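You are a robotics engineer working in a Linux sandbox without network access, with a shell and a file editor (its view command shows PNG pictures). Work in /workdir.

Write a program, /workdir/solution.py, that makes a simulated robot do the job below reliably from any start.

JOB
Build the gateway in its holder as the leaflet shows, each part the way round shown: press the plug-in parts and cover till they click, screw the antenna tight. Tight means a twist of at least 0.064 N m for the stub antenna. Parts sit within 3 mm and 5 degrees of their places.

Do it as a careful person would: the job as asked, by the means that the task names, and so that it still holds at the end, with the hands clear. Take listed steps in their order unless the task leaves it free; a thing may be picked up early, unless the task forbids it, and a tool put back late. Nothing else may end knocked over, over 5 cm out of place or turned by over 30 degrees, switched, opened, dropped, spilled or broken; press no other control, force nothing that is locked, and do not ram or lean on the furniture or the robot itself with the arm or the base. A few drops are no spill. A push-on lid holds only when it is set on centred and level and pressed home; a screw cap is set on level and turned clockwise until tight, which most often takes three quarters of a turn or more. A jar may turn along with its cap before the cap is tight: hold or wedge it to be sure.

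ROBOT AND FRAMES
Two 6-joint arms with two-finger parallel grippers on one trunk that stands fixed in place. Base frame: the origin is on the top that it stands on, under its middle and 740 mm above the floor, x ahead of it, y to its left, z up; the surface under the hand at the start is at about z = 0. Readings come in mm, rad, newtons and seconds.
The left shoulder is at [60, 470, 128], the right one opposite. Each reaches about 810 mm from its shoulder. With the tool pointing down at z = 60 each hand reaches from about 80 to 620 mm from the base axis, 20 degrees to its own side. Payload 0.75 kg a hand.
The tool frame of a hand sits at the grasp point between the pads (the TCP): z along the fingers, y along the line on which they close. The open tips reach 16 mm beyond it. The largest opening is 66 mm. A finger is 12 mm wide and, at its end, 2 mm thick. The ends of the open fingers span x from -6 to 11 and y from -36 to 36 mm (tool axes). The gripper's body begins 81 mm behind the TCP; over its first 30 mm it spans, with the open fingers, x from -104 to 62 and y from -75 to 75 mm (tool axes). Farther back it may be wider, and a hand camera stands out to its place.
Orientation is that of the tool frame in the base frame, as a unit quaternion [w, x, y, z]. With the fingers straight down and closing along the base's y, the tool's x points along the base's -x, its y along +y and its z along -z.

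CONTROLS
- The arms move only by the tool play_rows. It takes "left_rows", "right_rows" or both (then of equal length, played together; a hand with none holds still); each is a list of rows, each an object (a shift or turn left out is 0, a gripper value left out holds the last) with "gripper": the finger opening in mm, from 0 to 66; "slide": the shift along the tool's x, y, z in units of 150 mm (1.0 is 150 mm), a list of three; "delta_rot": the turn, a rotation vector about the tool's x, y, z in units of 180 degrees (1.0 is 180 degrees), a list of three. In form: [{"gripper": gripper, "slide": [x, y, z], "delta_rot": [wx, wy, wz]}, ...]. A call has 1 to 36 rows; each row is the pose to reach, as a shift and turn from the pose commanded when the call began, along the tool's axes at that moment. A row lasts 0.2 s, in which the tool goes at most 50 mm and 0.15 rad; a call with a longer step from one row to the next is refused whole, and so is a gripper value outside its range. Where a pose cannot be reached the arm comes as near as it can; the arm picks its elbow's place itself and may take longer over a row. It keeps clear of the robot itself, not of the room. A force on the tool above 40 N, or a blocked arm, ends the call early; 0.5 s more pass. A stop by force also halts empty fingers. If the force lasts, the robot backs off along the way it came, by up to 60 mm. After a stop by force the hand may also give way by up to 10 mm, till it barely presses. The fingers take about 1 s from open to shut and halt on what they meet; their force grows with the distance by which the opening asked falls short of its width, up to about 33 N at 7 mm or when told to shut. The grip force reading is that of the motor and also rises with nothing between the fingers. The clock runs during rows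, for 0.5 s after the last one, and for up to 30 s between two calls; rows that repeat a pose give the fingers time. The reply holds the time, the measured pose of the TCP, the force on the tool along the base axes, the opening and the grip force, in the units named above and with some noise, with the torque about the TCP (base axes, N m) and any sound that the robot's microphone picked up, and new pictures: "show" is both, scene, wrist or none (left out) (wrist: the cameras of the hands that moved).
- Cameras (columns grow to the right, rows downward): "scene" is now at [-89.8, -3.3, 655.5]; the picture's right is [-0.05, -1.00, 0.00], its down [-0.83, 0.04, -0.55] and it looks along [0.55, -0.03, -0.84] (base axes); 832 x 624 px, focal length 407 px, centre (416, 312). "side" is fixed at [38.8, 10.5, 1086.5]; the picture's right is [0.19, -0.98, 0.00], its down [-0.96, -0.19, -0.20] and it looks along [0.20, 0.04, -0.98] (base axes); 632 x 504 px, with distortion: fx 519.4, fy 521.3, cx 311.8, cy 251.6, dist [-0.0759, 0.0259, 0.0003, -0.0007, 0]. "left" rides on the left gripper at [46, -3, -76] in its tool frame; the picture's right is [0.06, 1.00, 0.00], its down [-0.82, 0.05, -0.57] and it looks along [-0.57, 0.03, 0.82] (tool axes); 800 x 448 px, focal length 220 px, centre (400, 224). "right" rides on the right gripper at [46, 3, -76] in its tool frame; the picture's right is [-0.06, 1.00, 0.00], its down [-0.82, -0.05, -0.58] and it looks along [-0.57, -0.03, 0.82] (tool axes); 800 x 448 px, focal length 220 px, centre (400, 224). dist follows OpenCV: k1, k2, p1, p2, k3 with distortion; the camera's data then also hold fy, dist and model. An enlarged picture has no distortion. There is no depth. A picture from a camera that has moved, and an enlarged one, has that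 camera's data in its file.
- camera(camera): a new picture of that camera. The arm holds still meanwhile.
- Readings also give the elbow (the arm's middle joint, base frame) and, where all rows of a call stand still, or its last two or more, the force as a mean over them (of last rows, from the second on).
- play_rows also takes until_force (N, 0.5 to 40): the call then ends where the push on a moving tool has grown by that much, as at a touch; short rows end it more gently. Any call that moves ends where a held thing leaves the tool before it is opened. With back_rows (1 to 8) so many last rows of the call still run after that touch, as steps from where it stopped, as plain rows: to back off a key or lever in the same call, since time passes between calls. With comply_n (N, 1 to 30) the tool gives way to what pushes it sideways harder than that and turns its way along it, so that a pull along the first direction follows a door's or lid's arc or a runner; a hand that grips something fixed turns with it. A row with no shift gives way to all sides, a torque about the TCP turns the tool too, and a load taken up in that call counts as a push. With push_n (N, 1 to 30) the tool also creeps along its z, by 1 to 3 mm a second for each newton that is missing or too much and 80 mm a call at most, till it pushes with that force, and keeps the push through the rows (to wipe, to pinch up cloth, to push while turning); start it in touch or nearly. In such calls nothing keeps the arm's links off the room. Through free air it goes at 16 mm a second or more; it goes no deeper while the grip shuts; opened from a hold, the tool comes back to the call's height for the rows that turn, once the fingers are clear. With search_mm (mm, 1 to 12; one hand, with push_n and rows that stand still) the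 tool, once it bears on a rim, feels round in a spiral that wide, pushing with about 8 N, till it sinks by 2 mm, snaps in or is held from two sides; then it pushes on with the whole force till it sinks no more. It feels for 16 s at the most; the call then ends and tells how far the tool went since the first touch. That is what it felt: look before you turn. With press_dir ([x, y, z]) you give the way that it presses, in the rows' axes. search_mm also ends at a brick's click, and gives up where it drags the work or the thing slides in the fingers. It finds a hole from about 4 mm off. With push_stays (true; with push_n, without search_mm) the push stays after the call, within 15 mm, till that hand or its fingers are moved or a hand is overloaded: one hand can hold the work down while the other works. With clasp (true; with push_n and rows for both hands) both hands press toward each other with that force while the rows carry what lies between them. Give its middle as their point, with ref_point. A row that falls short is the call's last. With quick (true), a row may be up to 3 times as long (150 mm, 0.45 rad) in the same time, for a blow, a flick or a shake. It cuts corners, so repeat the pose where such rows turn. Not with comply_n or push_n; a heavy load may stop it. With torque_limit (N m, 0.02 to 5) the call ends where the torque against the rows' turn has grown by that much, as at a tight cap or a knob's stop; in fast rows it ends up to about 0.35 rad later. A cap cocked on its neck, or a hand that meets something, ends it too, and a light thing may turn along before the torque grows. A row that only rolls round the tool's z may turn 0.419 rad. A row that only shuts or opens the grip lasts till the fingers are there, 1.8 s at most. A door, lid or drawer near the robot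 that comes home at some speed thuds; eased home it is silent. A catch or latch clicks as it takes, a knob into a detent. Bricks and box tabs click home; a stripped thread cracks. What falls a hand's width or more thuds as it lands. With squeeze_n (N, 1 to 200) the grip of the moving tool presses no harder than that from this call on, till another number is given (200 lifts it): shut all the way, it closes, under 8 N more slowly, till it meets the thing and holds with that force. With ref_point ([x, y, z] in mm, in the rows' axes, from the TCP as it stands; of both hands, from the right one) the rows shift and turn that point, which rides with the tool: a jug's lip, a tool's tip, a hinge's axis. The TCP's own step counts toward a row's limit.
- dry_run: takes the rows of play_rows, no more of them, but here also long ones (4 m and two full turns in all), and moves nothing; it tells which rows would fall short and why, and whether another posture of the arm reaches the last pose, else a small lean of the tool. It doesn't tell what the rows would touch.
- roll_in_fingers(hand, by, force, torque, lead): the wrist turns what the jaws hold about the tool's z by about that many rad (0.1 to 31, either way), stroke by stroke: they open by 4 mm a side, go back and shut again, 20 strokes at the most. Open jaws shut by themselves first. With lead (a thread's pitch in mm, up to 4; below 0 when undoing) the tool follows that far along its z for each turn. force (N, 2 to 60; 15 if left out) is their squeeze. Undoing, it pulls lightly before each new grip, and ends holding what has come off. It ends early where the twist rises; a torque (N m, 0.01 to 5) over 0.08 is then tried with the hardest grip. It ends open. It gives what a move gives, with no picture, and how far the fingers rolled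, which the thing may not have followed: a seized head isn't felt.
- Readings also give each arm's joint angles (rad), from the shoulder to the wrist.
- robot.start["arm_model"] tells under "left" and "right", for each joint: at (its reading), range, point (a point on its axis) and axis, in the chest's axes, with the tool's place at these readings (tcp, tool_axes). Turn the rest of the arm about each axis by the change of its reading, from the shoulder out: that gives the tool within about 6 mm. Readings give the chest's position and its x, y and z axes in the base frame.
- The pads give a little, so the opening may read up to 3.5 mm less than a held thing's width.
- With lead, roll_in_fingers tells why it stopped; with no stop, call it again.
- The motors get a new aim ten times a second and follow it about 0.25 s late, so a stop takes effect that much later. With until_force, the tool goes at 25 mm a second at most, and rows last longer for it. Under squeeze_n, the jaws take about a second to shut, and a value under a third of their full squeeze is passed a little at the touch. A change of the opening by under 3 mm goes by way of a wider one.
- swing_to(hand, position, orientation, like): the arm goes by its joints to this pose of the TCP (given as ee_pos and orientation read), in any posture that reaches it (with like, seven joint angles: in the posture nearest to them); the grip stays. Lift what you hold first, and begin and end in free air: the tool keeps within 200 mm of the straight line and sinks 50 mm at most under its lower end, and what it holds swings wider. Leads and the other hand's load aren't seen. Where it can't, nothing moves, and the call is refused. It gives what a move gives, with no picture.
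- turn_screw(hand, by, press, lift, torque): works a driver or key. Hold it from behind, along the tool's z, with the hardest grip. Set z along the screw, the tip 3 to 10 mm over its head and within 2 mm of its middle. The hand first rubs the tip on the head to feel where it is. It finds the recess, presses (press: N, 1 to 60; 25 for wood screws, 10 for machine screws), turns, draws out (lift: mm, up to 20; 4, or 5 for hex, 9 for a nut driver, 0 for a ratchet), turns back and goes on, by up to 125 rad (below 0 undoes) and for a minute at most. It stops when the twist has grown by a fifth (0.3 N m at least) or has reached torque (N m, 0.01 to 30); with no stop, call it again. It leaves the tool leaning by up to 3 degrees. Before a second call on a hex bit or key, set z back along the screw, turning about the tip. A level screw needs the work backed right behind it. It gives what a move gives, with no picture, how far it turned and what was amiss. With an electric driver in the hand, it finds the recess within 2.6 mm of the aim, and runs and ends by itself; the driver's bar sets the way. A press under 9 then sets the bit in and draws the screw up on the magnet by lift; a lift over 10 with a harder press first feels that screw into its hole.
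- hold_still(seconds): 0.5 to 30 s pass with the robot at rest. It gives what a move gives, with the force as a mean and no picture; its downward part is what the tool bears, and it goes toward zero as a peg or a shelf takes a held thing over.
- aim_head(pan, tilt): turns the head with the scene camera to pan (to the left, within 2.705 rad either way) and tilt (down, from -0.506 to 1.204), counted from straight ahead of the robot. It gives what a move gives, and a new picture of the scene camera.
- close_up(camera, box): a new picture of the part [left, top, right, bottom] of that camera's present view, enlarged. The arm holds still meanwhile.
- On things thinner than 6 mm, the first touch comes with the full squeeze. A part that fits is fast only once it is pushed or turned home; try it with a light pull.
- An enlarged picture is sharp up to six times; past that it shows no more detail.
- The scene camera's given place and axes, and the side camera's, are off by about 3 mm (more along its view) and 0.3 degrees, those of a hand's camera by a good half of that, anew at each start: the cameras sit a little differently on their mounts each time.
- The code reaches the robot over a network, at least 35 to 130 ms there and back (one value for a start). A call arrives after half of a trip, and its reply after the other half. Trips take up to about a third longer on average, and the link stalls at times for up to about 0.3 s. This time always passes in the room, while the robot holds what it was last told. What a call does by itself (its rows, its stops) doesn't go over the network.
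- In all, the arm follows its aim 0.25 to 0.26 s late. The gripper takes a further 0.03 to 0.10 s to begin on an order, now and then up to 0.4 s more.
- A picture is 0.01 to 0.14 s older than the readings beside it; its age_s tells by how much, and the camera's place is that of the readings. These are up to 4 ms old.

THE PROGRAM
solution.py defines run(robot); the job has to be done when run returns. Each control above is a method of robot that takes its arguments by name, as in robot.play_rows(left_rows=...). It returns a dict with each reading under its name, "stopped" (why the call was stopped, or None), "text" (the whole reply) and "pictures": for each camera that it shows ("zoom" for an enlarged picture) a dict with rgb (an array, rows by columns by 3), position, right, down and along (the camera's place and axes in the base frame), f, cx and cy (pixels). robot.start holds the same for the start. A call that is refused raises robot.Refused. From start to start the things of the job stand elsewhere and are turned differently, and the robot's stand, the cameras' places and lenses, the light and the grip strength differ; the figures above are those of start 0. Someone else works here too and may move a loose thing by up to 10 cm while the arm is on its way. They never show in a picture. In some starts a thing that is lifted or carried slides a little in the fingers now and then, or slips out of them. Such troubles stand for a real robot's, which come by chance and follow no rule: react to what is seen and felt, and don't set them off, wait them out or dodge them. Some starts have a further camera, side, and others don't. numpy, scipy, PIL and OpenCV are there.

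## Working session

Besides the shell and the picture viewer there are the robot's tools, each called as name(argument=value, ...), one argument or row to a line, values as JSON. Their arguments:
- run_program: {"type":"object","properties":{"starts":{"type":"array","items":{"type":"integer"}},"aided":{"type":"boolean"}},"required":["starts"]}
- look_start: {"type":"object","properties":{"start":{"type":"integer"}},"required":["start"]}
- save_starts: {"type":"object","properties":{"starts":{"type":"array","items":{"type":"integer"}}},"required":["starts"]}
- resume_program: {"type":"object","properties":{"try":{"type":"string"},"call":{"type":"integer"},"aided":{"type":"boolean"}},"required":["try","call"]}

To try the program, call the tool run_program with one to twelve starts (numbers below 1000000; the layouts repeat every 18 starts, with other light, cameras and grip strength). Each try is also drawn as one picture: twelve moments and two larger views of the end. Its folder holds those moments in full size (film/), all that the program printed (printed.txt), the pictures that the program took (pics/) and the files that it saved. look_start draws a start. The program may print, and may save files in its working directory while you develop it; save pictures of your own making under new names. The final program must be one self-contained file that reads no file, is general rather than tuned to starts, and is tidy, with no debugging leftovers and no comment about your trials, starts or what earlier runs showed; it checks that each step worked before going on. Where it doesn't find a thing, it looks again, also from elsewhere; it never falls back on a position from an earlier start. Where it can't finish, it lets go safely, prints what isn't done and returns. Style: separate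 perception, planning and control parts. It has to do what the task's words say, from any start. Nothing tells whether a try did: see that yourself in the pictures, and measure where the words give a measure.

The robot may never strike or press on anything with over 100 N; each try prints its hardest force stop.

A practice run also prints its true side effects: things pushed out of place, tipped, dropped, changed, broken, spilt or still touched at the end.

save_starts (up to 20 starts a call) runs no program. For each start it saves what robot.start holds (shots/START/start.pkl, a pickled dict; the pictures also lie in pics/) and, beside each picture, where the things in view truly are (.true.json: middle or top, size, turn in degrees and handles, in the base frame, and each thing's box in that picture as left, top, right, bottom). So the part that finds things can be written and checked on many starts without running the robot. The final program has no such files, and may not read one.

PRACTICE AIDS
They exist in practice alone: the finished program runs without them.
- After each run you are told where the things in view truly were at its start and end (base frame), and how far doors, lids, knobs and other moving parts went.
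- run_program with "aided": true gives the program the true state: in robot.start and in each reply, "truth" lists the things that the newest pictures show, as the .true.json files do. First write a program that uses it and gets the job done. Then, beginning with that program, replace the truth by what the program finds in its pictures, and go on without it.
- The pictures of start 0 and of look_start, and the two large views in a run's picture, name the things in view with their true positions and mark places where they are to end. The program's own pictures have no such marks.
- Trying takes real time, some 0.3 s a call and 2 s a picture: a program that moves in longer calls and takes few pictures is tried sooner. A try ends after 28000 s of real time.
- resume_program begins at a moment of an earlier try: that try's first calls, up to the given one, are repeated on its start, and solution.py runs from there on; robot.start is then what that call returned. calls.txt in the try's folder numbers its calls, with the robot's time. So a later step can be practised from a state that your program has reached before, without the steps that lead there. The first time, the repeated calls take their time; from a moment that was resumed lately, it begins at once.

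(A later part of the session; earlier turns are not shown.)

View /workdir/runs/048_start1025/film.png

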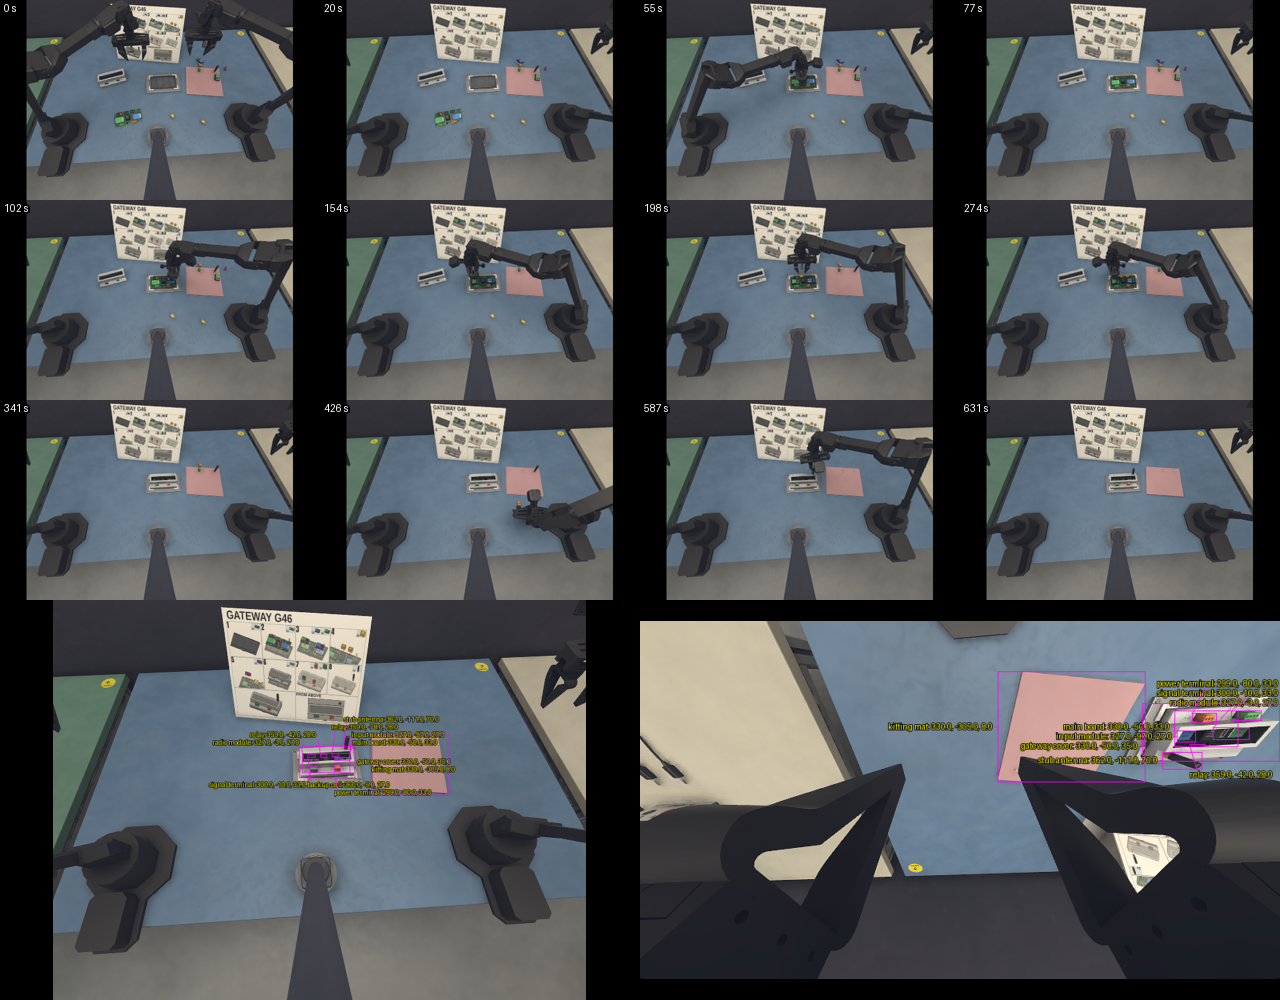

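```bash
cd /workdir; ls; ls src dev runs | head -150; wc -l src/*.py; cat dev/mk.sh
```

```text
__pycache__
dev
pics
runs
shots
solution.py
src
start0
view
dev:
a1.py
a2.py
a3.py
b1.py
b2.py
board.pkl
board2.pkl
board3.pkl
dl.py
e1.py
e2.py
e3.py
e4.py
e5.py
e6.py
ed.py
explib.py
f1.py
f2.py
f3.py
f4.py
f5.py
f6.py
f7.py
f8.py
g1.py
g2.py
g3.py
g4.py
g5.py
h1.py
h2.py
h3.py
h4.py
h5.py
h6.py
holder.pkl
id.pkl
k1.py
k2.py
k3.py
lib.py
mk.sh
p1.py
plot.py
pm.py
probe.py
r.py
res.sh
rp.py
s.sh
s1.py
sheet.py
t1.py
t10.py
t11.py
t12.py
t13.py
t2.py
t3.py
t4.py
t5.py
t6.py
t7.py
t8.py
t9.py
x1.py
x10.py
x11.py
x12.py
x2.py
x3.py
x4.py
x5.py
x6.py
x7.py
x8.py
x9.py

runs:
002_start7
003_start0
004_start0
004_start7
005_start0
006_start0
006_start11
007_start9
008_start0
009_start0
010_start0
011_start0
011_start1
011_start2
011_start3
011_start4
011_start5
011_start6
011_start7
011_start8
012_start0
013_start0
014_start0
015_start0
016_start0
017_start0
018_start0
019_start0
020_start0
021_start0
022_start0
023_start0
024_start0
025_start0
026_start0
027_start0
028_start0
029_start0
030_start0
031_start1
031_start2
031_start3
032_start0
033_start3
034_start1
034_start2
035_start1
036_start4
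036_start5
037_start4
038_start4
039_start4
040_start4
041_start5
042_start11
042_start15
042_start7
045_start1014
045_start1017
045_start1018
045_start1022
045_start1024
045_start1032
045_start1034
045_start1035
045_start1037
045_start1039
045_start1041
045_start1043
    88 src/a_geometry.py
    92 src/b_model.py
   288 src/c_parts.py
   226 src/d_fit.py
   226 src/e_find.py
   170 src/f_eyes.py
   362 src/g_plan.py
   271 src/h_arm.py
   415 src/i_job.py
  2138 total
#!/bin/sh
cd /workdir; cat src/*.py > solution.py; for f in "$@"; do cat dev/$f.py >> solution.py; done; python3 -m py_compile solution.py && echo built
```

```bash
cd /workdir; cat src/i_job.py
```

```text
# ======================================================================================
# The job
# ======================================================================================

MOST_SETBACKS, MOST_MOVES = 14, 45
DOWN = np.array([0.0, 0.0, -10.0])
OUTSIDE = (SIGNAL, POWER, ANTENNA)
BY_SIZE = [LEAFLET, HOLDER, BOARD, COVER, ANTENNA, INPUT, RADIO, RELAY, CELL, SIGNAL, POWER]


class Hold:
    """A part between the fingers: its pose in the tool's frame, and where it was taken from."""

    def __init__(self, part, move, in_tool):
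        self.part, self.kind, self.move, self.arm = part, part.kind, move, move.arm
        self.in_tool, self.source = in_tool, part.pose

    @property
    def pose(self):
        return self.arm.tool @ self.in_tool

    def tool_for(self, place, above=0.0):
        return shift(z=above) @ place @ inverse(self.in_tool)

    def is_firm(self):
        return -5 < self.arm.gap - self.move.grip.width < 2.5


class Job:
    def __init__(self, robot):
        self.robot, self.eyes = robot, Eyes(robot)
        self.arms = [Arm(robot, side) for side in ("left", "right")]
        self.leaflet, self.holder = Thing(LEAFLET), Thing(HOLDER)
        self.parts = [Thing(kind, seat) for kind, seat in STEPS]
        self.things = [self.leaflet, self.holder] + self.parts
        self.stand = stand_model([arm.chain.shoulder for arm in self.arms], self.eyes.lenses["scene"].pose[:3, 3])
        self.planner = Planner(self.arms, self.stand, self.things)
        self.working, self.map, self.hold, self.attempts = set(self.arms), None, None, []

    def do(self):
        for arm in self.arms:
            self.eyes.find_mount(arm)
        self.build()

    def build(self):
        setbacks, surveyed = 0, self.map is not None
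        for _ in range(MOST_MOVES):
            part = next((part for part in self.parts if not part.fitted), None)
            if part is None or setbacks > MOST_SETBACKS:
                break
            self.attempts = []
            try:
                if not surveyed:
                    self.survey(part)
                surveyed = True
                self.advance(part)
            except (Setback, self.robot.Refused) as setback:
                print(f"Setback with the {part.kind.name}: {setback}")
                setbacks, surveyed = setbacks + 1, False
                part.tried += self.attempts[-1:]
                self.recover()
        self.recover()
        missing = [part.kind.name for part in self.parts if not part.fitted]
        print("Not fitted: " + ", ".join(missing) if missing else "The gateway is built.")

    # ---- Getting about ----

    def go(self, arm, tool, gap=None):
        """Takes a hand, with what it holds, through free air to a pose."""
        hold = self.hold if self.hold is not None and self.hold.arm is arm else None
        load = () if hold is None else (hold.part, hold.in_tool)
        waypoints = self.planner.route(arm, tool, max(gap or 0, arm.gap), *load)
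        if waypoints is None:
            raise Setback("no clear way for the hand")
        self.working.add(arm)
        arm.travel(waypoints, gap, 55.0 if hold is None else 36.0)

    def park(self, arm):
        if arm in self.working:
            side = math.copysign(1, arm.chain.shoulder[1])
            self.go(arm, shift(*(arm.chain.shoulder + (200, 40 * side, 170))) @ about("y", 180), 66)
            self.working.discard(arm)

    def employ(self, arm):
        for other in self.arms:
            if other is not arm:
                self.park(other)
        if not arm.calibrated and self.holder.pose is not None:
            toward = (self.holder.pose[:3, 3] - arm.chain.shoulder) * (1, 1, 0)
            spot = arm.chain.shoulder * (1, 1, 0) + unit(toward) * min(np.linalg.norm(toward) - 10, 520) + UP * 125
            self.go(arm, shift(*spot) @ about("z", heading(toward)) @ about("y", 180), 66)
            self.take_bearings(arm, leeway=30)

    def recover(self):
        """Lays down what is held, and takes both hands out of the way."""
        for attempt in range(4):
            try:
                if self.hold is not None:
                    self.put_back(self.hold, attempt)
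                for arm in list(self.working):
                    arm.relax()
                    if arm.tool[2, 3] < 90:
                        arm.glide(arm.tool @ shift(z=-30), stride=8)
                    self.park(arm)
                    arm.calibrated = False
                return
            except (Setback, self.robot.Refused) as setback:
                print(f"Setback while clearing the hands: {setback}")

    def put_back(self, hold, attempt):
        """Sets a part down where it came from or, if that has failed, on what is straight below it."""
        arm = hold.arm
        hold.part.snapped |= arm.clicked
        arm.relax()
        if arm.gap < 4:
            hold.part.pose, self.hold = hold.pose, None
            hold.part.lose()
        elif hold.part.snapped or apart(hold.pose, hold.source)[0] < 7 or attempt > 1:
            self.let_go(hold, hold.move.release)
        elif attempt == 0:
            arm.glide(shift(z=max(0.0, 75 - hold.kind.lowest(hold.pose))) @ arm.tool, stride=8)
            self.set_down(hold, hold.source)
        else:
            arm.descend(shift(z=-hold.kind.lowest(hold.pose)) @ arm.tool, beyond=20)
            self.let_go(hold, hold.move.release)

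    # ---- Looking ----

    def survey(self, wanted=None):
        """Finds all loose things anew. What the scene camera does not show is looked for with the hands' cameras."""
        before = {part: part.pose for part in self.parts if not part.fitted and part is not wanted}
        for part in self.parts:
            if not part.fitted:
                part.lose()
        for arm in self.arms:
            self.park(arm)
        search = Search(self.eyes.whole("scene"), functools.partial(self.eyes.close_up, "scene"), self.things,
                        [(self.stand, np.eye(4))])
        for thing in self.missing():
            search.find(thing)
        for part, place in before.items():
            if part.pose is None and place is not None and not search.is_taken(part.kind, place):
                part.pose = place
        self.map = search.map
        self.sweep()
        for thing in self.missing():
            thing.not_at = []

    def missing(self):
        return sorted((thing for thing in self.things if thing.pose is None), key=lambda t: BY_SIZE.index(t.kind))

    def sweep(self):
        """Looks down on one stretch of the table after another while a part or the holder is missing."""
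        spots = [np.array([x, y, 0.0]) for x in (150, 370) for y in (-330, -110, 110, 330)]
        while spots and (wanted := [thing for thing in self.missing() if thing.kind is not LEAFLET]):
            last = wanted[0].lost_at
            spot = spots.pop(0 if last is None else int(np.argmin([np.linalg.norm(spot - last) for spot in spots])))
            arm = min(self.arms, key=lambda arm: np.linalg.norm(spot - arm.chain.shoulder))
            outward = (spot - arm.chain.shoulder) * (1, 1, 0)
            self.employ(arm)
            looks = [shift(*spot) @ about("z", heading(outward)) @ shift(ahead, 0, 150) @ about("y", 190)
                     for ahead in (40, -20, -80)]
            look = next((tool for tool in looks if self.planner.route(arm, tool, 66) is not None), None)
            if look is None:
                continue
            self.go(arm, look, 66)
            view, fingers = self.eyes.from_hand(arm)
            search = Search(view, lambda points: self.eyes.from_hand(arm, points)[0], self.things,
                            [(self.stand, np.eye(4))] + fingers, radius=380)
            for thing in wanted:
                search.find(thing)

    def assembly(self, for_kind=None):
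        """What has been built so far as one kind of thing, with most trust in what the next part goes onto."""
        model = Model()
        model.add(HOLDER.model, np.eye(4), 1.0 if for_kind in (None, BOARD, COVER) else 0.1)
        for part in self.parts:
            if part.fitted:
                model.add(part.kind.model, part.seat, 0.5 if part.kind.small else 1.0)
        return Kind("gateway", model, {})

    def take_bearings(self, arm, for_kind=None, load=(), leeway=0):
        """Measures where the tool truly is from how its camera sees the holder, unless that view is doubtful."""
        fit = self.eyes.fixed(arm, self.assembly(for_kind), self.holder.pose, load, leeway)
        distance, angle = apart(fit.pose, self.holder.pose)
        if fit.score > 0.35 and fit.doubt()[0] < 1.5 and distance < leeway + 5 and angle < 2.5 + leeway / 4:
            arm.calibrate(self.holder.pose @ inverse(fit.pose) @ arm.tool)
        elif not arm.calibrated:
            raise Setback("the hand's camera does not make out the holder")

    def measure(self, hold, place):
        """Measures how a part sits in the fingers. Tells whether it can be brought to a place like that."""
        fit = self.eyes.held(hold.arm, hold.kind, hold.in_tool)
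        in_tool = inverse(hold.arm.tool) @ fit.pose
        if hold.kind.axis is not None:
            in_tool = hold.kind.rolled_like(in_tool, hold.in_tool)
        if fit.score < 0.4 or not self.planner.allows(hold.arm, place @ inverse(in_tool), hold.part):
            return False
        hold.in_tool = in_tool
        return hold.is_firm()

    def is_on_holder(self, part):
        middle = apply(inverse(self.holder.pose), part.middle)
        return bool(np.all(np.abs(middle[:2]) < HOLDER.size[:2] / 2 + 15))

    # ---- Taking a part ----

    def advance(self, part):
        """Makes one move with a part: to its seat if that can be done, else to where it can be gripped better."""
        if part.pose is None or self.holder.pose is None:
            raise Setback("it was not found")
        move = self.inspect(part)
        part.snapped &= move.in_guides
        if part.snapped:
            self.check(move.arm, part)
            return
        if move.in_guides and part.kind is ANTENNA:
            self.tighten(part, move)
            return
        hold = self.grip(part, move)
        if move.in_guides and self.seat(hold):
            self.finish(hold)
            return
        hold.arm.glide(hold.tool_for(part.pose, part.kind.entry + HOVER), stride=8)
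        if not hold.is_firm():
            raise Setback("it did not come along")
        if move.final:
            self.fit(hold)
        else:
            self.set_down(hold, move.target)

    def inspect(self, part):
        """Brings a hand over a part, and settles on a move from what that hand's camera shows."""
        seat, surveyed, rehearsed = self.holder.pose @ part.seat, part.middle, None
        move = self.planner.plan(part, seat, self.map.is_bare)
        for _ in range(5):
            if move is None:
                part.not_at.append(part.middle)
                raise Setback("there is no way to grip it")
            arm, on_holder = move.arm, self.is_on_holder(part)
            self.attempts.append((arm, part.pose @ move.grip.tool))
            self.employ(arm)
            if self.needs_rehearsal(part, move, rehearsed):
                self.rehearse(part, move)
                rehearsed = move
            self.go(arm, look_pose(part.kind, part.pose @ move.grip.tool), min(move.grip.width + 30, 66))
            if on_holder:
                self.take_bearings(arm, part.kind, [(part.kind.model, part.pose)], leeway=12)
            seen = self.eyes.lying(arm, part, self.things)
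            if seen is None:
                part.not_at.append(part.middle)
                raise Setback("it is not where it was")
            part.pose, part.not_at = seen, []
            drift = part.middle - surveyed
            drift *= np.linalg.norm(drift) < 15 and not on_holder
            move = self.planner.plan(part, seat, self.map.is_bare, arm, shift(*drift))
            if move is not None and move.arm is arm and not self.needs_rehearsal(part, move, rehearsed):
                distance, angle = apart(look_pose(part.kind, part.pose @ move.grip.tool), arm.tool)
                if distance < 30 and angle < 16:
                    return move
        raise Setback("it does not keep still")

    def needs_rehearsal(self, part, move, rehearsed):
        if part.kind.small or not move.final or self.is_on_holder(part):
            return False
        return rehearsed is None or rehearsed.arm is not move.arm or apart(rehearsed.grip.tool, move.grip.tool)[1] > 15

    def rehearse(self, part, move):
        """Takes bearings with the empty hand over the seat of a part so big that it will block the camera's view."""
        self.go(move.arm, shift(z=part.kind.entry + HOVER - 8) @ move.target @ move.grip.tool, 66)
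        for leeway in (12, 0):
            self.take_bearings(move.arm, part.kind, leeway=leeway)

    def grip(self, part, move):
        arm, kind = move.arm, part.kind
        grasp = part.pose @ move.grip.tool
        standoff = FINGERTIP[2] - apply(inverse(move.grip.tool), kind.corners)[:, 2].min() + 4
        standoff, onward = shift(z=-min(standoff, 24)), grasp[:3, 2] * 10
        arm.settle(grasp @ standoff, onward, 2.5, move.opening)
        fit = self.eyes.again(arm, kind, part.pose, placed(self.things, without=part))
        if fit.score < 0.4:
            raise Setback("it is no longer under the hand")
        part.pose = fit.pose
        grasp = part.pose @ move.grip.tool
        if arm.miss(grasp @ standoff) > 1.0:
            arm.settle(grasp @ standoff, onward, 1.0)
        arm.clicked = False
        arm.glide(grasp, stride=6)
        self.hold = Hold(part, move, inverse(move.grip.tool))
        arm.set_gap(0)
        self.hold.in_tool[[0, 2], 3] = apply(inverse(arm.tool), part.pose[:3, 3])[[0, 2]]
        if not self.hold.is_firm():
            raise Setback("the fingers do not hold it as planned")
        return self.hold

    def let_go(self, hold, gap):
        arm = hold.arm
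        hold.part.pose = hold.pose
        arm.set_gap(gap)
        self.hold = None
        arm.glide(look_pose(hold.kind, arm.tool), stride=8)

    def set_down(self, hold, place):
        arm = hold.arm
        self.go(arm, hold.tool_for(place, HOVER))
        arm.glide(hold.tool_for(place, 12 if self.measure(hold, place) else HOVER - 4), stride=5)
        arm.descend(hold.tool_for(place), beyond=20)
        self.let_go(hold, hold.move.grip.width + 12)

    # ---- Fitting a part ----

    def fit(self, hold):
        """Takes a part over its seat, aims it by the hand's camera and seats it. It keeps off the cover's walls."""
        arm, kind, seat = hold.arm, hold.kind, hold.move.target
        aside = self.holder.pose[:3, 1] * math.copysign(6, hold.part.seat[1, 3]) * (kind in OUTSIDE)
        self.go(arm, shift(*aside) @ hold.tool_for(seat, kind.entry + HOVER))
        self.aim_at(hold, seat, leeway=12)
        if kind in OUTSIDE:
            arm.glide(shift(*aside) @ hold.tool_for(seat, kind.entry + 10), stride=6)
        for _ in range(3):
            arm.settle(hold.tool_for(seat, kind.entry + 4), DOWN - aside, 1.5)
            self.aim_at(hold, seat)
            arm.settle(hold.tool_for(seat, kind.entry + 3), DOWN - aside / 2, 0.65)
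            if self.seat(hold):
                self.finish(hold)
                return
            arm.relax()
            arm.glide(hold.tool_for(seat, kind.entry + 8), stride=5)
        raise Setback("it does not go into its seat")

    def aim_at(self, hold, seat, leeway=0):
        if not self.measure(hold, seat):
            raise Setback("it does not sit in the fingers as planned")
        if hold.kind.small:
            self.take_bearings(hold.arm, hold.kind, [(hold.kind.model, hold.pose)], leeway)

    def seat(self, hold):
        """Brings a part down into its seat. Tells whether it went home; a wedged part is let go, not pulled out."""
        arm, kind = hold.arm, hold.kind
        tool, point = hold.tool_for(hold.move.target), hold.in_tool[:3, 3]

        def is_above(height):
            return not arm.clicked and arm.tool[2, 3] - tool[2, 3] > height

        arm.descend(shift(z=kind.proud) @ tool)
        for radius in (1.5, 2.5):
            if is_above(kind.proud + 1.2):
                arm.centre(tool, point, 2)
            if is_above(kind.proud + 1.2):
                arm.bear(tool, point, 4, radius)
                arm.descend(shift(z=kind.proud) @ tool)
        if not kind.clicks:
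            return not is_above(kind.proud + 2)
        for rubbed in (False, True):
            if rubbed and not arm.clicked:
                arm.bear(tool, point, 8, 1.2)
            for force in np.arange(6, kind.force + 1, 4):
                if is_above(1.2) or kind.wedges:
                    arm.centre(tool, point, 3)
                if not arm.clicked and arm.force[2] < 30 and (force < 12 or not is_above(kind.proud + 3)):
                    arm.bear(tool, point, force)
        if kind.wedges and not arm.clicked and not is_above(kind.proud):
            self.let_go(hold, hold.move.release)
            raise Setback("it does not click")
        return arm.clicked

    def finish(self, hold):
        """Lets a seated part go. The antenna's thread is started first, if the hand stands in line with it."""
        arm, part = hold.arm, hold.part
        part.snapped = arm.clicked and hold.kind.clicks
        in_line = hold.kind is ANTENNA and hold.move.grip.axial
        if in_line:
            arm.bear(hold.tool_for(hold.move.target), hold.in_tool[:3, 3], 4)
            arm.roll(2.6)
        self.let_go(hold, hold.move.release)
        if in_line:
            self.tighten(part, hold.move)
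        elif hold.kind is not ANTENNA:
            self.check(arm, part)

    def tighten(self, part, move):
        """Screws the antenna, which stands on its post, tight."""
        arm, seat = move.arm, self.holder.pose @ part.seat
        grasp = min((shift(z=1) @ place @ move.grip.tool for place in seats_of(ANTENNA, seat)),
                    key=lambda tool: apart(tool, arm.tool)[1] + arm.chain.strain(arm.aim(tool)) * 10)
        arm.settle(shift(z=30) @ grasp, DOWN, 2.0, move.opening)
        self.take_bearings(arm, ANTENNA, [(ANTENNA.model, part.pose)], leeway=6)
        fit = self.eyes.again(arm, ANTENNA, part.pose, [(self.assembly().model, self.holder.pose)])
        if fit.score < 0.35 or not is_in_guides(ANTENNA, seat, fit.pose):
            raise Setback("it does not stand on its post")
        opening = move.grip.width + 12
        arm.settle(grasp, DOWN, 0.8)
        arm.set_gap(opening)
        tight = arm.screw(opening, 1.25 * ANTENNA_TORQUE)
        arm.glide(shift(z=LOOK_BACK[True]) @ arm.tool, stride=8)
        if not tight:
            raise Setback("it does not get tight")
        self.check(arm, part)

    def check(self, arm, part):
        """Counts a part as fitted if the camera of the hand that has just let it go shows it in its seat."""
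        kind = part.kind
        seat = nearest_seat(kind, self.holder.pose @ part.seat, part.pose)
        self.take_bearings(arm, kind, [(kind.model, seat)], leeway=6)
        fit = self.eyes.again(arm, kind, seat, [(self.assembly().model, self.holder.pose)])
        if fit.score < 0.35:
            raise Setback("it is not seen in its place")
        aside, above, angle = offset_from(kind, seat, fit.pose)
        slack = 1.0 if not kind.small and not part.snapped else 2.0
        part.fitted = max(aside, abs(above)) < 2.2 * slack and angle < (12 if kind.small else 2.2 * slack)
        part.pose, part.snapped = seat if part.fitted else fit.pose, part.snapped and part.fitted


def run(robot):
    Job(robot).do()
```

```bash
cd /workdir; dev/mk.sh; cat > dev/unused.py <<'EOF'
import ast,collections,re
src=open('/workdir/solution.py').read()
t=ast.parse(src)
defs=collections.Counter()
for n in ast.walk(t):
    if isinstance(n,(ast.FunctionDef,ast.ClassDef)): defs[n.name]+=1
for n in t.body:
    if isinstance(n,ast.Assign):
        for tg in n.targets:
            for x in ast.walk(tg):
                if isinstance(x,ast.Name): defs[x.id]+=1
    if isinstance(n,(ast.Import,ast.ImportFrom)):
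        for a in n.names: defs[(a.asname or a.name).split('.')[0]]+=1
uses=collections.Counter()
attr_store=collections.Counter()
for n in ast.walk(t):
    if isinstance(n,ast.Name) and isinstance(n.ctx,ast.Load): uses[n.id]+=1
    if isinstance(n,ast.Attribute):
        if isinstance(n.ctx,ast.Load): uses[n.attr]+=1
        else: attr_store[n.attr]+=1
print('unused defs',[d for d in defs if not uses[d] and not d.startswith('__')])
print('unused attrs',[d for d in attr_store if not uses[d]])
# unused locals / params
for f in ast.walk(t):
    if isinstance(f,ast.FunctionDef):
        st={x.id for x in ast.walk(f) if isinstance(x,ast.Name) and isinstance(x.ctx,ast.Store)}
        st|={a.arg for a in f.args.args+f.args.kwonlyargs}
        ld={x.id for x in ast.walk(f) if isinstance(x,ast.Name) and isinstance(x.ctx,ast.Load)}
        u=[s for s in st-ld if s not in('_','self')]
        if u: print(f.name,f.lineno,u)
print('long',[i+1 for i,l in enumerate(src.split('\n')) if len(l)>120])
EOF
python3 dev/unused.py; cat src/a_geometry.py src/b_model.py src/c_parts.py
```

```text
built
unused defs ['run']
unused attrs []
long []
"""Builds the gateway shown on the leaflet with a two-armed robot.

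Parts of this file: geometry, shape models, perception, planning, control, and the job itself.
Lengths are in mm. A pose is a 4 x 4 matrix.
"""
import functools
import itertools
import math
import re

import cv2
import numpy as np
from scipy.spatial.transform import Rotation

# ======================================================================================
# Geometry
# ======================================================================================

UP = np.array([0.0, 0.0, 1.0])


def turn(vector):
    """Rotation matrix of a rotation vector (rad)."""
    return cv2.Rodrigues(np.asarray(vector, float).reshape(3, 1))[0]


def turn_vector(matrix):
    return Rotation.from_matrix(matrix[:3, :3]).as_rotvec()


def pose(rotation=None, position=(0, 0, 0)):
    result = np.eye(4)
    if rotation is not None:
        result[:3, :3] = rotation[:3, :3]
    result[:3, 3] = position
    return result


def shift(x=0.0, y=0.0, z=0.0):
    return pose(None, (x, y, z))


def about(axis, degrees):
    return pose(turn(np.eye(3)["xyz".index(axis)] * math.radians(degrees)))


def inverse(p):
    return pose(p[:3, :3].T, -p[:3, :3].T @ p[:3, 3])


def apply(p, points):
    return np.asarray(points, float) @ p[:3, :3].T + p[:3, 3]


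def difference(a, b):
    """Shift and turn, along the common frame's axes, that lead from pose b to pose a."""
    return np.r_[a[:3, 3] - b[:3, 3], turn_vector(a[:3, :3] @ b[:3, :3].T)]


def nudged(p, step):
    """Pose p after a shift and a turn about its own origin, along the common frame's axes."""
    return pose(turn(step[3:]) @ p[:3, :3], p[:3, 3] + step[:3])


def swung(p, pivot, vector):
    """Pose p after a turn about a point."""
    return shift(*pivot) @ pose(turn(vector)) @ shift(*-pivot) @ p


def apart(a, b):
    """Distance (mm) and angle (degrees) between two poses."""
    step = difference(a, b)
    return float(np.linalg.norm(step[:3])), math.degrees(np.linalg.norm(step[3:]))


def heading(vector):
    return math.degrees(math.atan2(vector[1], vector[0]))


def lean(vector):
    """Angle in degrees between a unit vector and the vertical."""
    return math.degrees(math.acos(np.clip(vector[2], -1, 1)))


def unit(vectors):
    return vectors / np.maximum(np.linalg.norm(vectors, axis=-1, keepdims=True), 1e-9)


# ======================================================================================
# Shape models
# ======================================================================================


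def rectangle(x, y, length, width, corner=0.0):
    a, b = length / 2, width / 2
    points = [(a, -b), (a, b), (-a, b), (-a, -b)]
    if corner:
        c = corner
        points = [(a, c - b), (a, b - c), (a - c, b), (c - a, b), (-a, b - c), (-a, c - b), (c - a, -b), (a - c, -b)]
    return np.array(points) + (x, y)


def circle(x, y, diameter, sides=12):
    angles = (np.arange(sides) + 0.5) * 2 * math.pi / sides
    radius = diameter / (1 + math.cos(math.pi / sides))
    return np.c_[np.cos(angles), np.sin(angles)] * radius + (x, y)


class Solid:
    """A convex body made of stacked rings of corners, each running counter-clockwise.

    trust weighs its edges in a fit; creases tells whether the edges inside its outline show.
    """

    def __init__(self, rings, colour, trust=1.0, creases=True):
        self.rings, self.colour, self.trust, self.creases = rings, colour, trust, creases
        following = np.roll(rings, -1, axis=1)
        sides = unit(np.cross(following[:-1] - rings[:-1], rings[1:] - rings[:-1])).reshape(-1, 3)
        top = unit(np.cross(rings[0, 1] - rings[0, 0], rings[0, 2] - rings[0, 1]))
        self.normals = np.vstack([sides, top, -top])
        anchors = np.vstack([rings[:-1].reshape(-1, 3), rings[-1, 0], rings[0, 0]])
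        self.offsets = np.sum(self.normals * anchors, axis=1)
        self.corners = rings.reshape(-1, 3)
        self.flat = np.linalg.norm(rings[-1, 0] - rings[0, 0]) < 0.1
        if self.flat:
            self.edges = np.stack([rings[-1], following[-1]], axis=1)
        else:
            self.edges = np.concatenate([np.stack([rings, following], axis=2).reshape(-1, 2, 3),
                                         np.stack([rings[:-1], rings[1:]], axis=2).reshape(-1, 2, 3)])


class Model:
    """A thing as a set of coloured solids."""

    def __init__(self):
        self.solids = []

    def stack(self, levels, colour, place=np.eye(4), **options):
        rings = np.array([np.c_[outline, np.full(len(outline), z)] for outline, z in levels])
        self.solids.append(Solid(apply(place, rings), colour, **options))

    def prism(self, outline, bottom, top, colour, **options):
        self.stack([(outline, bottom), (outline, top)], colour, **options)

    def block(self, x, y, length, width, bottom, top, colour, bevel=0.0, **options):
        if not bevel:
            self.prism(rectangle(x, y, length, width), bottom, top, colour, **options)
            return
        outer = rectangle(x, y, length, width, bevel)
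        inner = rectangle(x, y, length - 2 * bevel, width - 2 * bevel, bevel / 3)
        self.stack([(inner, bottom), (outer, bottom + bevel), (outer, top - bevel), (inner, top)], colour, **options)

    def mark(self, outline, z, colour, layer=1, **options):
        self.prism(outline, z, z + 0.01 * layer, colour, **options)

    def rim(self, x, y, length, width, wall, bottom, top, colour, chamfer=0.0, **options):
        """Four walls round an opening of the given length and width, chamfered on the inside."""
        levels = [(wall, bottom), (wall, top)]
        if chamfer:
            levels = [(wall, bottom), (wall, top - chamfer), (wall - chamfer, top)]
        for side in (-1, 1):
            self.stack([(rectangle(x + side * (length / 2 + wall - thick / 2), y, thick, width + 2 * wall), z)
                        for thick, z in levels], colour, **options)
            self.stack([(rectangle(x, y + side * (width / 2 + wall - thick / 2), length + 2 * wall, thick), z)
                        for thick, z in levels], colour, **options)

    def add(self, other, place, trust=1.0):
        self.solids += [Solid(apply(place, s.rings), s.colour, s.trust * trust, s.creases) for s in other.solids]

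    @property
    def corners(self):
        return np.vstack([solid.corners for solid in self.solids])

    def skin(self, spacing):
        """Points spread over the model's edges."""
        ends = np.concatenate([solid.edges for solid in self.solids if not solid.flat])
        points = np.vstack([np.linspace(a, b, int(np.linalg.norm(b - a) / spacing) + 2) for a, b in ends])
        return points[np.unique(np.round(points / spacing * 2), axis=0, return_index=True)[1]]


# ======================================================================================
# The kit and the robot's own shape. A part's origin is the middle of its underside.
# ======================================================================================

TABLE, MAT = (105, 126, 148), (190, 148, 148)
BLACK, CHARCOAL, SLATE, GREY, LIGHT = (42, 44, 50), (68, 68, 72), (94, 96, 98), (143, 142, 138), (192, 191, 187)
WHITE, GOLD, COPPER, RED = (229, 226, 217), (225, 195, 115), (215, 145, 85), (190, 76, 71)
YELLOW, ORANGE, PURPLE = (231, 191, 63), (220, 125, 64), (119, 87, 163)
GREEN, BLUE, PALE_GREEN = (90, 158, 95), (95, 143, 210), (104, 183, 116)

ON_FRONT, ALONG_X = about("x", 90), about("y", 90)
LEDGE, BOARD_LEVEL, PCB = 15.0, 17.0, 3.0
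RADIO_AT, INPUT_AT, RELAYS_AT, CELL_AT = (-47, -3.5), (47, -3.5), ((-8, 29), (28, 29)), (-45, 29)
SIGNAL_AT, POWER_AT, POST_AT = (-40, -31), (30, -31), (61, 32)
FINGERTIP = np.array([3.3, 0.0, 16.0])


def holder_model():
    """The holder with the housing in it."""
    m = Model()
    m.block(0, 0, 206, 130, 0, 8, GREY, bevel=0.7, creases=False)
    for a, b in itertools.product((-1, 1), repeat=2):
        m.block(a * 84.45, b * 39.45, 7.7, 27.7, 8, 13.4, WHITE, bevel=0.5, creases=False)
        m.block(a * 69.9, b * 49.5, 19.4, 7.7, 8, 13.4, WHITE, bevel=0.5, creases=False)
        m.prism(circle(a * 96.7, b * 57.8, 8.5), 8, 8.6, (105, 105, 102), creases=False, trust=0.4)
    m.block(0, 0, 160, 90, 8, 11, SLATE, creases=False)
    m.rim(0, 0, 148.4, 78.5, 5.8, 11, LEDGE, SLATE)
    m.rim(0, 0, 148.4, 78.5, 2.2, LEDGE, 19.4, SLATE)
    m.block(0, -46.1, 15.7, 2, 8, 11.7, RED, creases=False)
    for x, y in ((-68, 33), (66, -32), (68, 33), (-66, -32)):
        m.prism(circle(x, y, 7.2), 11, BOARD_LEVEL, SLATE)
    for x, y in ((-68, 33), (66, -32)):
        m.stack([(circle(x, y, 3.7), BOARD_LEVEL), (circle(x, y, 3.7), 19), (circle(x, y, 1.5), 24)], GREY,
                creases=False)
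    return m


def board_model():
    m, floor = Model(), PCB + 0.1
    m.block(0.1, 0, 146, 76.2, 0, PCB, (72, 125, 90), trust=0.5, creases=False)
    for (x, y), pad in ((RADIO_AT, PALE_GREEN), (INPUT_AT, BLUE)):
        m.rim(x, y, 46.1, 32.1, 2.0, PCB, 5.3, BLACK, chamfer=1.3)
        m.mark(rectangle(x, y, 46.1, 32.1), floor, pad, trust=0)
        m.mark(rectangle(x + 19.65, y, 5.3, 19.35), floor, WHITE, 2)
        for i, side in itertools.product(range(6), (-1, 1)):
            m.mark(circle(x + (i - 2.5) * 5.71, y + side * 8, 2.45, 8), floor, GOLD, 2)
    for x, y in RELAYS_AT:
        m.rim(x, y, 20.1, 13.1, 2.0, PCB, 5.3, BLACK, chamfer=1.1)
        m.mark(rectangle(x, y, 20.1, 13.1), floor, CHARCOAL, trust=0)
        for a, b in itertools.product((-1, 1), repeat=2):
            m.mark(circle(x + a * 6, y + b * 2.87, 2.45, 8), floor, GOLD, 2)
    x, y = CELL_AT
    m.rim(x, y, 25.1, 14.5, 2.1, PCB, 5.5, BLACK, chamfer=1.1)
    m.mark(rectangle(x, y, 25.1, 14.5), floor, CHARCOAL, trust=0)
    m.mark(rectangle(x + 8.5, y, 8.1, 14.2), floor, RED, 2)
    for a, b in itertools.product((-1, 1), repeat=2):
        m.block(x + a * 9.5, y + b * 8, 3.6, 0.8, 5.5, 12.4, None, trust=0)
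    for (x, y), ways, colour in ((SIGNAL_AT, 4, GREEN), (POWER_AT, 3, ORANGE)):
        m.rim(x, y, 5.1 * ways + 0.6, 11.6, 1.65, PCB, 8.65, colour, chamfer=1.4)
        m.mark(rectangle(x, y, 5.1 * ways + 0.6, 11.6), floor, colour, trust=0)
        for i in range(ways):
            m.mark(circle(x + (i - (ways - 1) / 2) * 5.08, y, 2.45, 8), floor, (185, 160, 85), 2)
    m.block(0, -3, 22.1, 27.9, PCB, 21.5, (62, 62, 66), bevel=0.85, creases=False)
    for x, y in ((-67.6, 32.9), (65.8, -31.8)):
        m.mark(circle(x, y, 4.1), PCB, None, trust=0.5)
    m.stack([(circle(*POST_AT, diameter), z) for diameter, z in ((5.9, PCB), (5.9, 29), (3, 32))], (150, 125, 50),
            creases=False, trust=0.3)
    return m


def module_model(circuit, label):
    m = Model()
    m.block(0, 0, 46, 32, 0, 7.15, BLACK, bevel=0.85, creases=False)
    m.mark(rectangle(0, 0, 43, 29), 7.15, circuit, trust=0.3)
    m.block(-7.8, 0, 24.9, 22.45, 7.15, 14.2, (115, 125, 140), creases=False, trust=0.1)
    m.mark(rectangle(-7.8, 0, 24.9, 22.45), 14.2, (170, 172, 178), trust=0.3)
    m.mark(rectangle(-7.8, 0, 23.6, 21.1), 14.2, label, 2)
    m.block(17.4, 0, 7.7, 20.25, 7.15, 14.2, LIGHT, creases=False, trust=0.1)
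    m.mark(rectangle(17.4, 0, 7.7, 20.25), 14.2, LIGHT)
    m.mark(rectangle(17.4, 0, 5.57, 18.1), 14.2, (48, 48, 50), 2)
    return m


def relay_model():
    m = Model()
    m.block(0, 0, 20, 12.9, 0, 16, YELLOW, bevel=0.4)
    for side in (-1, 1):
        m.mark(rectangle(side * 7.1, 0, 2, 8.15), 16, (48, 44, 42))
    return m


def cell_model():
    m = Model()
    m.prism(circle(-7.25, 0, 14.5, 24), -12.5, 5.35, PURPLE, place=ALONG_X)
    m.prism(circle(-7.25, 0, 14.5, 24), 5.35, 11.35, RED, place=ALONG_X)
    return m


def cover_model():
    m = Model()
    m.block(0, 0, 160, 45, 0, 38, LIGHT)
    m.block(0, -33.75, 160, 22.5, 0, 12.7, LIGHT)
    m.block(0, 33.75, 160, 22.5, 0, 23.85, LIGHT)
    m.mark(rectangle(0, 0, 144.8, 30), 38, (55, 60, 72))
    m.mark(rectangle(*SIGNAL_AT, 22.6, 13.2), 12.7, (55, 65, 75))
    m.mark(rectangle(*POWER_AT, 17.5, 13.2), 12.7, (55, 65, 75))
    m.mark(circle(*POST_AT, 8.7), 23.85, (45, 45, 52))
    return m


def terminal_model(ways, colour):
    m = Model()
    m.block(0, 0, 5.08 * ways - 0.2, 10.9, 0, 24.9, colour, bevel=0.45, creases=False)
    for i in range(ways):
        x = (i - (ways - 1) / 2) * 5.08
        m.mark(circle(x, 0, 3.6), 24.9, None)
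        for face in (ON_FRONT, about("z", 180) @ ON_FRONT):
            m.mark(rectangle(x, 16.6, 3.05, 4.05), 5.45, BLACK, place=face)
    return m


def antenna_model():
    m = Model()
    m.prism(circle(0, 0, 12.1, 20), 0, 11, COPPER, creases=False)
    profile = ((12.2, 11), (12.2, 50), (11.6, 54), (10.6, 56.5), (9, 57.6), (6, 58))
    m.stack([(circle(0, 0, diameter, 20), z) for diameter, z in profile], (62, 60, 68), creases=False)
    return m


def leaflet_model():
    m = Model()
    m.stack([(rectangle(0, -95.5, 420, 2), 0), (rectangle(0, 38, 420, 2), 265)], WHITE, creases=False)
    return m


def leaflet_bulk():
    m = Model()
    m.stack([(rectangle(0, -10, 425, 213), 0), (rectangle(0, 28, 425, 22), 265)], None)
    return m


def finger_model(gap):
    """Both fingers in the tool's frame."""
    m, colour = Model(), (40, 41, 48)
    knuckle = np.array([(19.2, -38.8), (-20.7, -38.8), (-26.8, -55.8), (18.7, -59), (25.6, -54.8), (27.1, -50.8),
                        (26.1, -46.3)])
    for side in (-1, 1):
        def section(back, front, inner, outer):
            return rectangle((back + front) / 2, side * (gap + inner + outer) / 2, front - back, outer - inner)

        m.stack([(section(-20.7, 19.2, 5.8, 25.1), -38.8), (section(-1.5, 8.4, -0.15, 1.4), 15.9)], colour,
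                creases=False)
        near, far = sorted((-side * (gap / 2 + 6.5), -side * (gap / 2 + 25.2)))
        m.prism(knuckle, near, far, colour, trust=0, place=ON_FRONT)
        m.prism(section(-22.3, 18.7, 8, 25.2), -97, -58, colour, trust=0)
    return m


def gripper_model():
    """The gripper's rail, its two cameras and the wrist, in the tool's frame."""
    m = Model()
    m.block(-4, 0, 66, 150, -133, -83, None)
    m.prism(np.array([(-34, -110), (-105, -93), (-116, -117), (-73, -139), (-34, -134)]), -24, 24, None, place=ON_FRONT)
    m.block(42, 0, 42, 30, -96, -73, None)
    m.block(0, 0, 70, 70, -240, -133, None)
    return m


def stand_model(shoulders, head):
    """The mast that leans back to the head, and the feet of the arms."""
    m = Model()
    m.prism(circle(0, 0, 105), 0, 10, BLACK)
    m.stack([(circle(0, 0, 64), 0), (circle(head[0] - 45, head[1], 44), head[2] - 60)], BLACK)
    for x, y, z in shoulders:
        m.prism(circle(x, y, 225, 8), 0, 22, BLACK)
        m.prism(circle(x, y, 150), 22, z + 30, BLACK)
    return m


class Kind:
    """What is known of one sort of thing.

    areas: how many square mm of which colours a view from above shows of it.
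    rests: the turns in which it may lie, the usual one first. period: the turn after which it looks the same.
    axis: the number of the axis about which it is round, if any.
    holds: where the fingertips go, along which of its axes they close, its width there, the most that they may be
    open beyond that width, and a cost for being a poorer hold.
    entry: the height above its seat at which it meets its guides. proud: the height at which it then comes to rest.
    force: the hardest push to seat it (N). wedges: whether its guides grip it before it clicks.
    """

    def __init__(self, name, model, areas, rests=(), period=360, axis=None, holds=(), entry=0.0, proud=0.0,
                 force=0.0, wedges=False, bulk=None):
        self.name, self.model, self.areas, self.period, self.axis = name, model, areas, period, axis
        self.rests = [np.eye(4)] + list(rests)
        self.holds, self.entry, self.proud, self.force = holds, entry, proud, force
        self.wedges, self.bulk, self.corners = wedges, bulk or model, model.corners
        low, high = self.corners.min(0), self.corners.max(0)
        self.middle, self.size = (low + high) / 2, high - low
        self.span = float(np.linalg.norm(self.size))
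        self.small, self.clicks = self.span < 80, force > 0

    def resting(self, rest, yaw, position):
        """Its pose with the middle over a position and the lowest corner at that position's height."""
        turned = about("z", yaw) @ rest
        middle = apply(turned, self.middle)
        return shift(*(position - np.r_[middle[:2], apply(turned, self.corners)[:, 2].min()])) @ turned

    def skin(self):
        return self.model.skin(self.span / 16)

    def turned(self, axis, degrees):
        """A turn about one of its axes through its middle."""
        return shift(*self.middle) @ about(axis, degrees) @ shift(*-self.middle)

    def rolls(self, place):
        return [place @ self.turned("xyz"[self.axis], degrees) for degrees in range(0, 360, 2)]

    def tidied(self, place):
        """The same pose, with a round thing rolled so that its z (or else its x) points as far up as it can."""
        if self.axis is None or abs(place[2, self.axis]) > 0.8:
            return place
        return max(self.rolls(place), key=lambda rolled: rolled[2, 2 if self.axis == 0 else 0])

    def rolled_like(self, place, other):
        """The same pose, with a round thing rolled as it is in another."""
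        return max(self.rolls(place), key=lambda rolled: np.sum(rolled[:3, :3] * other[:3, :3]))

    def lowest(self, place):
        return float(apply(place, self.corners)[:, 2].min())


TOPPLED = (about("x", 90), about("y", 90), about("x", 180))
MODULE_HOLDS = [((-4, 0, 8), "y", 22.5, 6, 0), ((0, 0, 4.5), "y", 32, 16, 4), ((0, 0, 1.9), "x", 46, 16, 4)]
LEAFLET = Kind("leaflet", leaflet_model(), {LIGHT: 60000}, bulk=leaflet_bulk())
HOLDER = Kind("holder", holder_model(), {LIGHT: 9000, SLATE: 9000})
BOARD = Kind("main board", board_model(), {GREEN: 3500, BLUE: 700},
             holds=[((0, -3, 10), "y", 28, 16, 0), ((0, -3, 10), "x", 22, 16, 0.5)], entry=7)
INPUT = Kind("input module", module_model((44, 63, 101), BLUE), {BLUE: 400}, TOPPLED,
             holds=MODULE_HOLDS, entry=2.4, force=22)
RADIO = Kind("radio module", module_model((44, 80, 61), PALE_GREEN), {GREEN: 600}, TOPPLED,
             holds=MODULE_HOLDS, entry=2.4, force=22)
RELAY = Kind("relay", relay_model(), {YELLOW: 300}, TOPPLED, period=180,
             holds=[((0, 0, 7), "x", 20, 16, 0), ((0, 0, 7), "y", 13, 16, 0.5)], entry=2.4, force=22)
CELL = Kind("backup cell", cell_model(), {PURPLE: 200}, (about("y", 90), about("y", -90)), axis=0,
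            holds=[((0, 0, 5.5), "y", 14.5, 16, 0), ((-0.6, 0, 5.5), "x", 24, 16, 9)],
            entry=9.5, proud=4.0, force=22, wedges=True)
COVER = Kind("cover", cover_model(), {LIGHT: 9000, BLACK: 2000},
             holds=[((0, 0, 27.5), "y", 45, 16, 0)], entry=8.5, force=30)
SIGNAL = Kind("signal terminal", terminal_model(4, GREEN), {GREEN: 350}, TOPPLED, period=180,
              holds=[((0, 0, 16), "x", 20.2, 16, 0), ((0, 0, 16), "y", 11, 16, 0.5)], entry=8, force=22)
POWER = Kind("power terminal", terminal_model(3, ORANGE), {ORANGE: 250}, TOPPLED, period=180,
             holds=[((0, 0, 16), "x", 15.1, 16, 0), ((0, 0, 16), "y", 11, 16, 0.5)], entry=8, force=22)
ANTENNA = Kind("stub antenna", antenna_model(), {BLACK: 450}, (about("y", 90),), axis=2,
               holds=[((0, 0, 32), "y", 12, 16, 0)], entry=9.5, proud=2.0)


def on_board(spot, z=PCB):
    return shift(*spot, BOARD_LEVEL + z)


# The leaflet's steps in their order, each with the part's seat in the holder's frame.
STEPS = [(BOARD, shift(z=BOARD_LEVEL)), (INPUT, on_board(INPUT_AT)), (RADIO, on_board(RADIO_AT)),
         (RELAY, on_board(RELAYS_AT[0])), (RELAY, on_board(RELAYS_AT[1])), (CELL, on_board(CELL_AT) @ shift(x=0.4)),
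         (COVER, shift(z=LEDGE + 0.9)), (SIGNAL, on_board(SIGNAL_AT)), (POWER, on_board(POWER_AT)),
         (ANTENNA, on_board(POST_AT, 23.5))]
ANTENNA_TORQUE = 0.064


class Thing:
    """One thing of the job, its seat, and where it was last seen (None while it is lost).

    not_at: places where it was sought in vain. tried: the arms and tool poses with which it was gone for.
    """

    def __init__(self, kind, seat=None):
        self.kind, self.seat, self.pose, self.fitted = kind, seat, None, False
        self.lost_at, self.not_at, self.tried, self.snapped = None, [], [], False

    @property
    def middle(self):
        return apply(self.pose, self.kind.middle)

    def lose(self):
        self.lost_at, self.pose = self.lost_at if self.pose is None else self.middle, None
```

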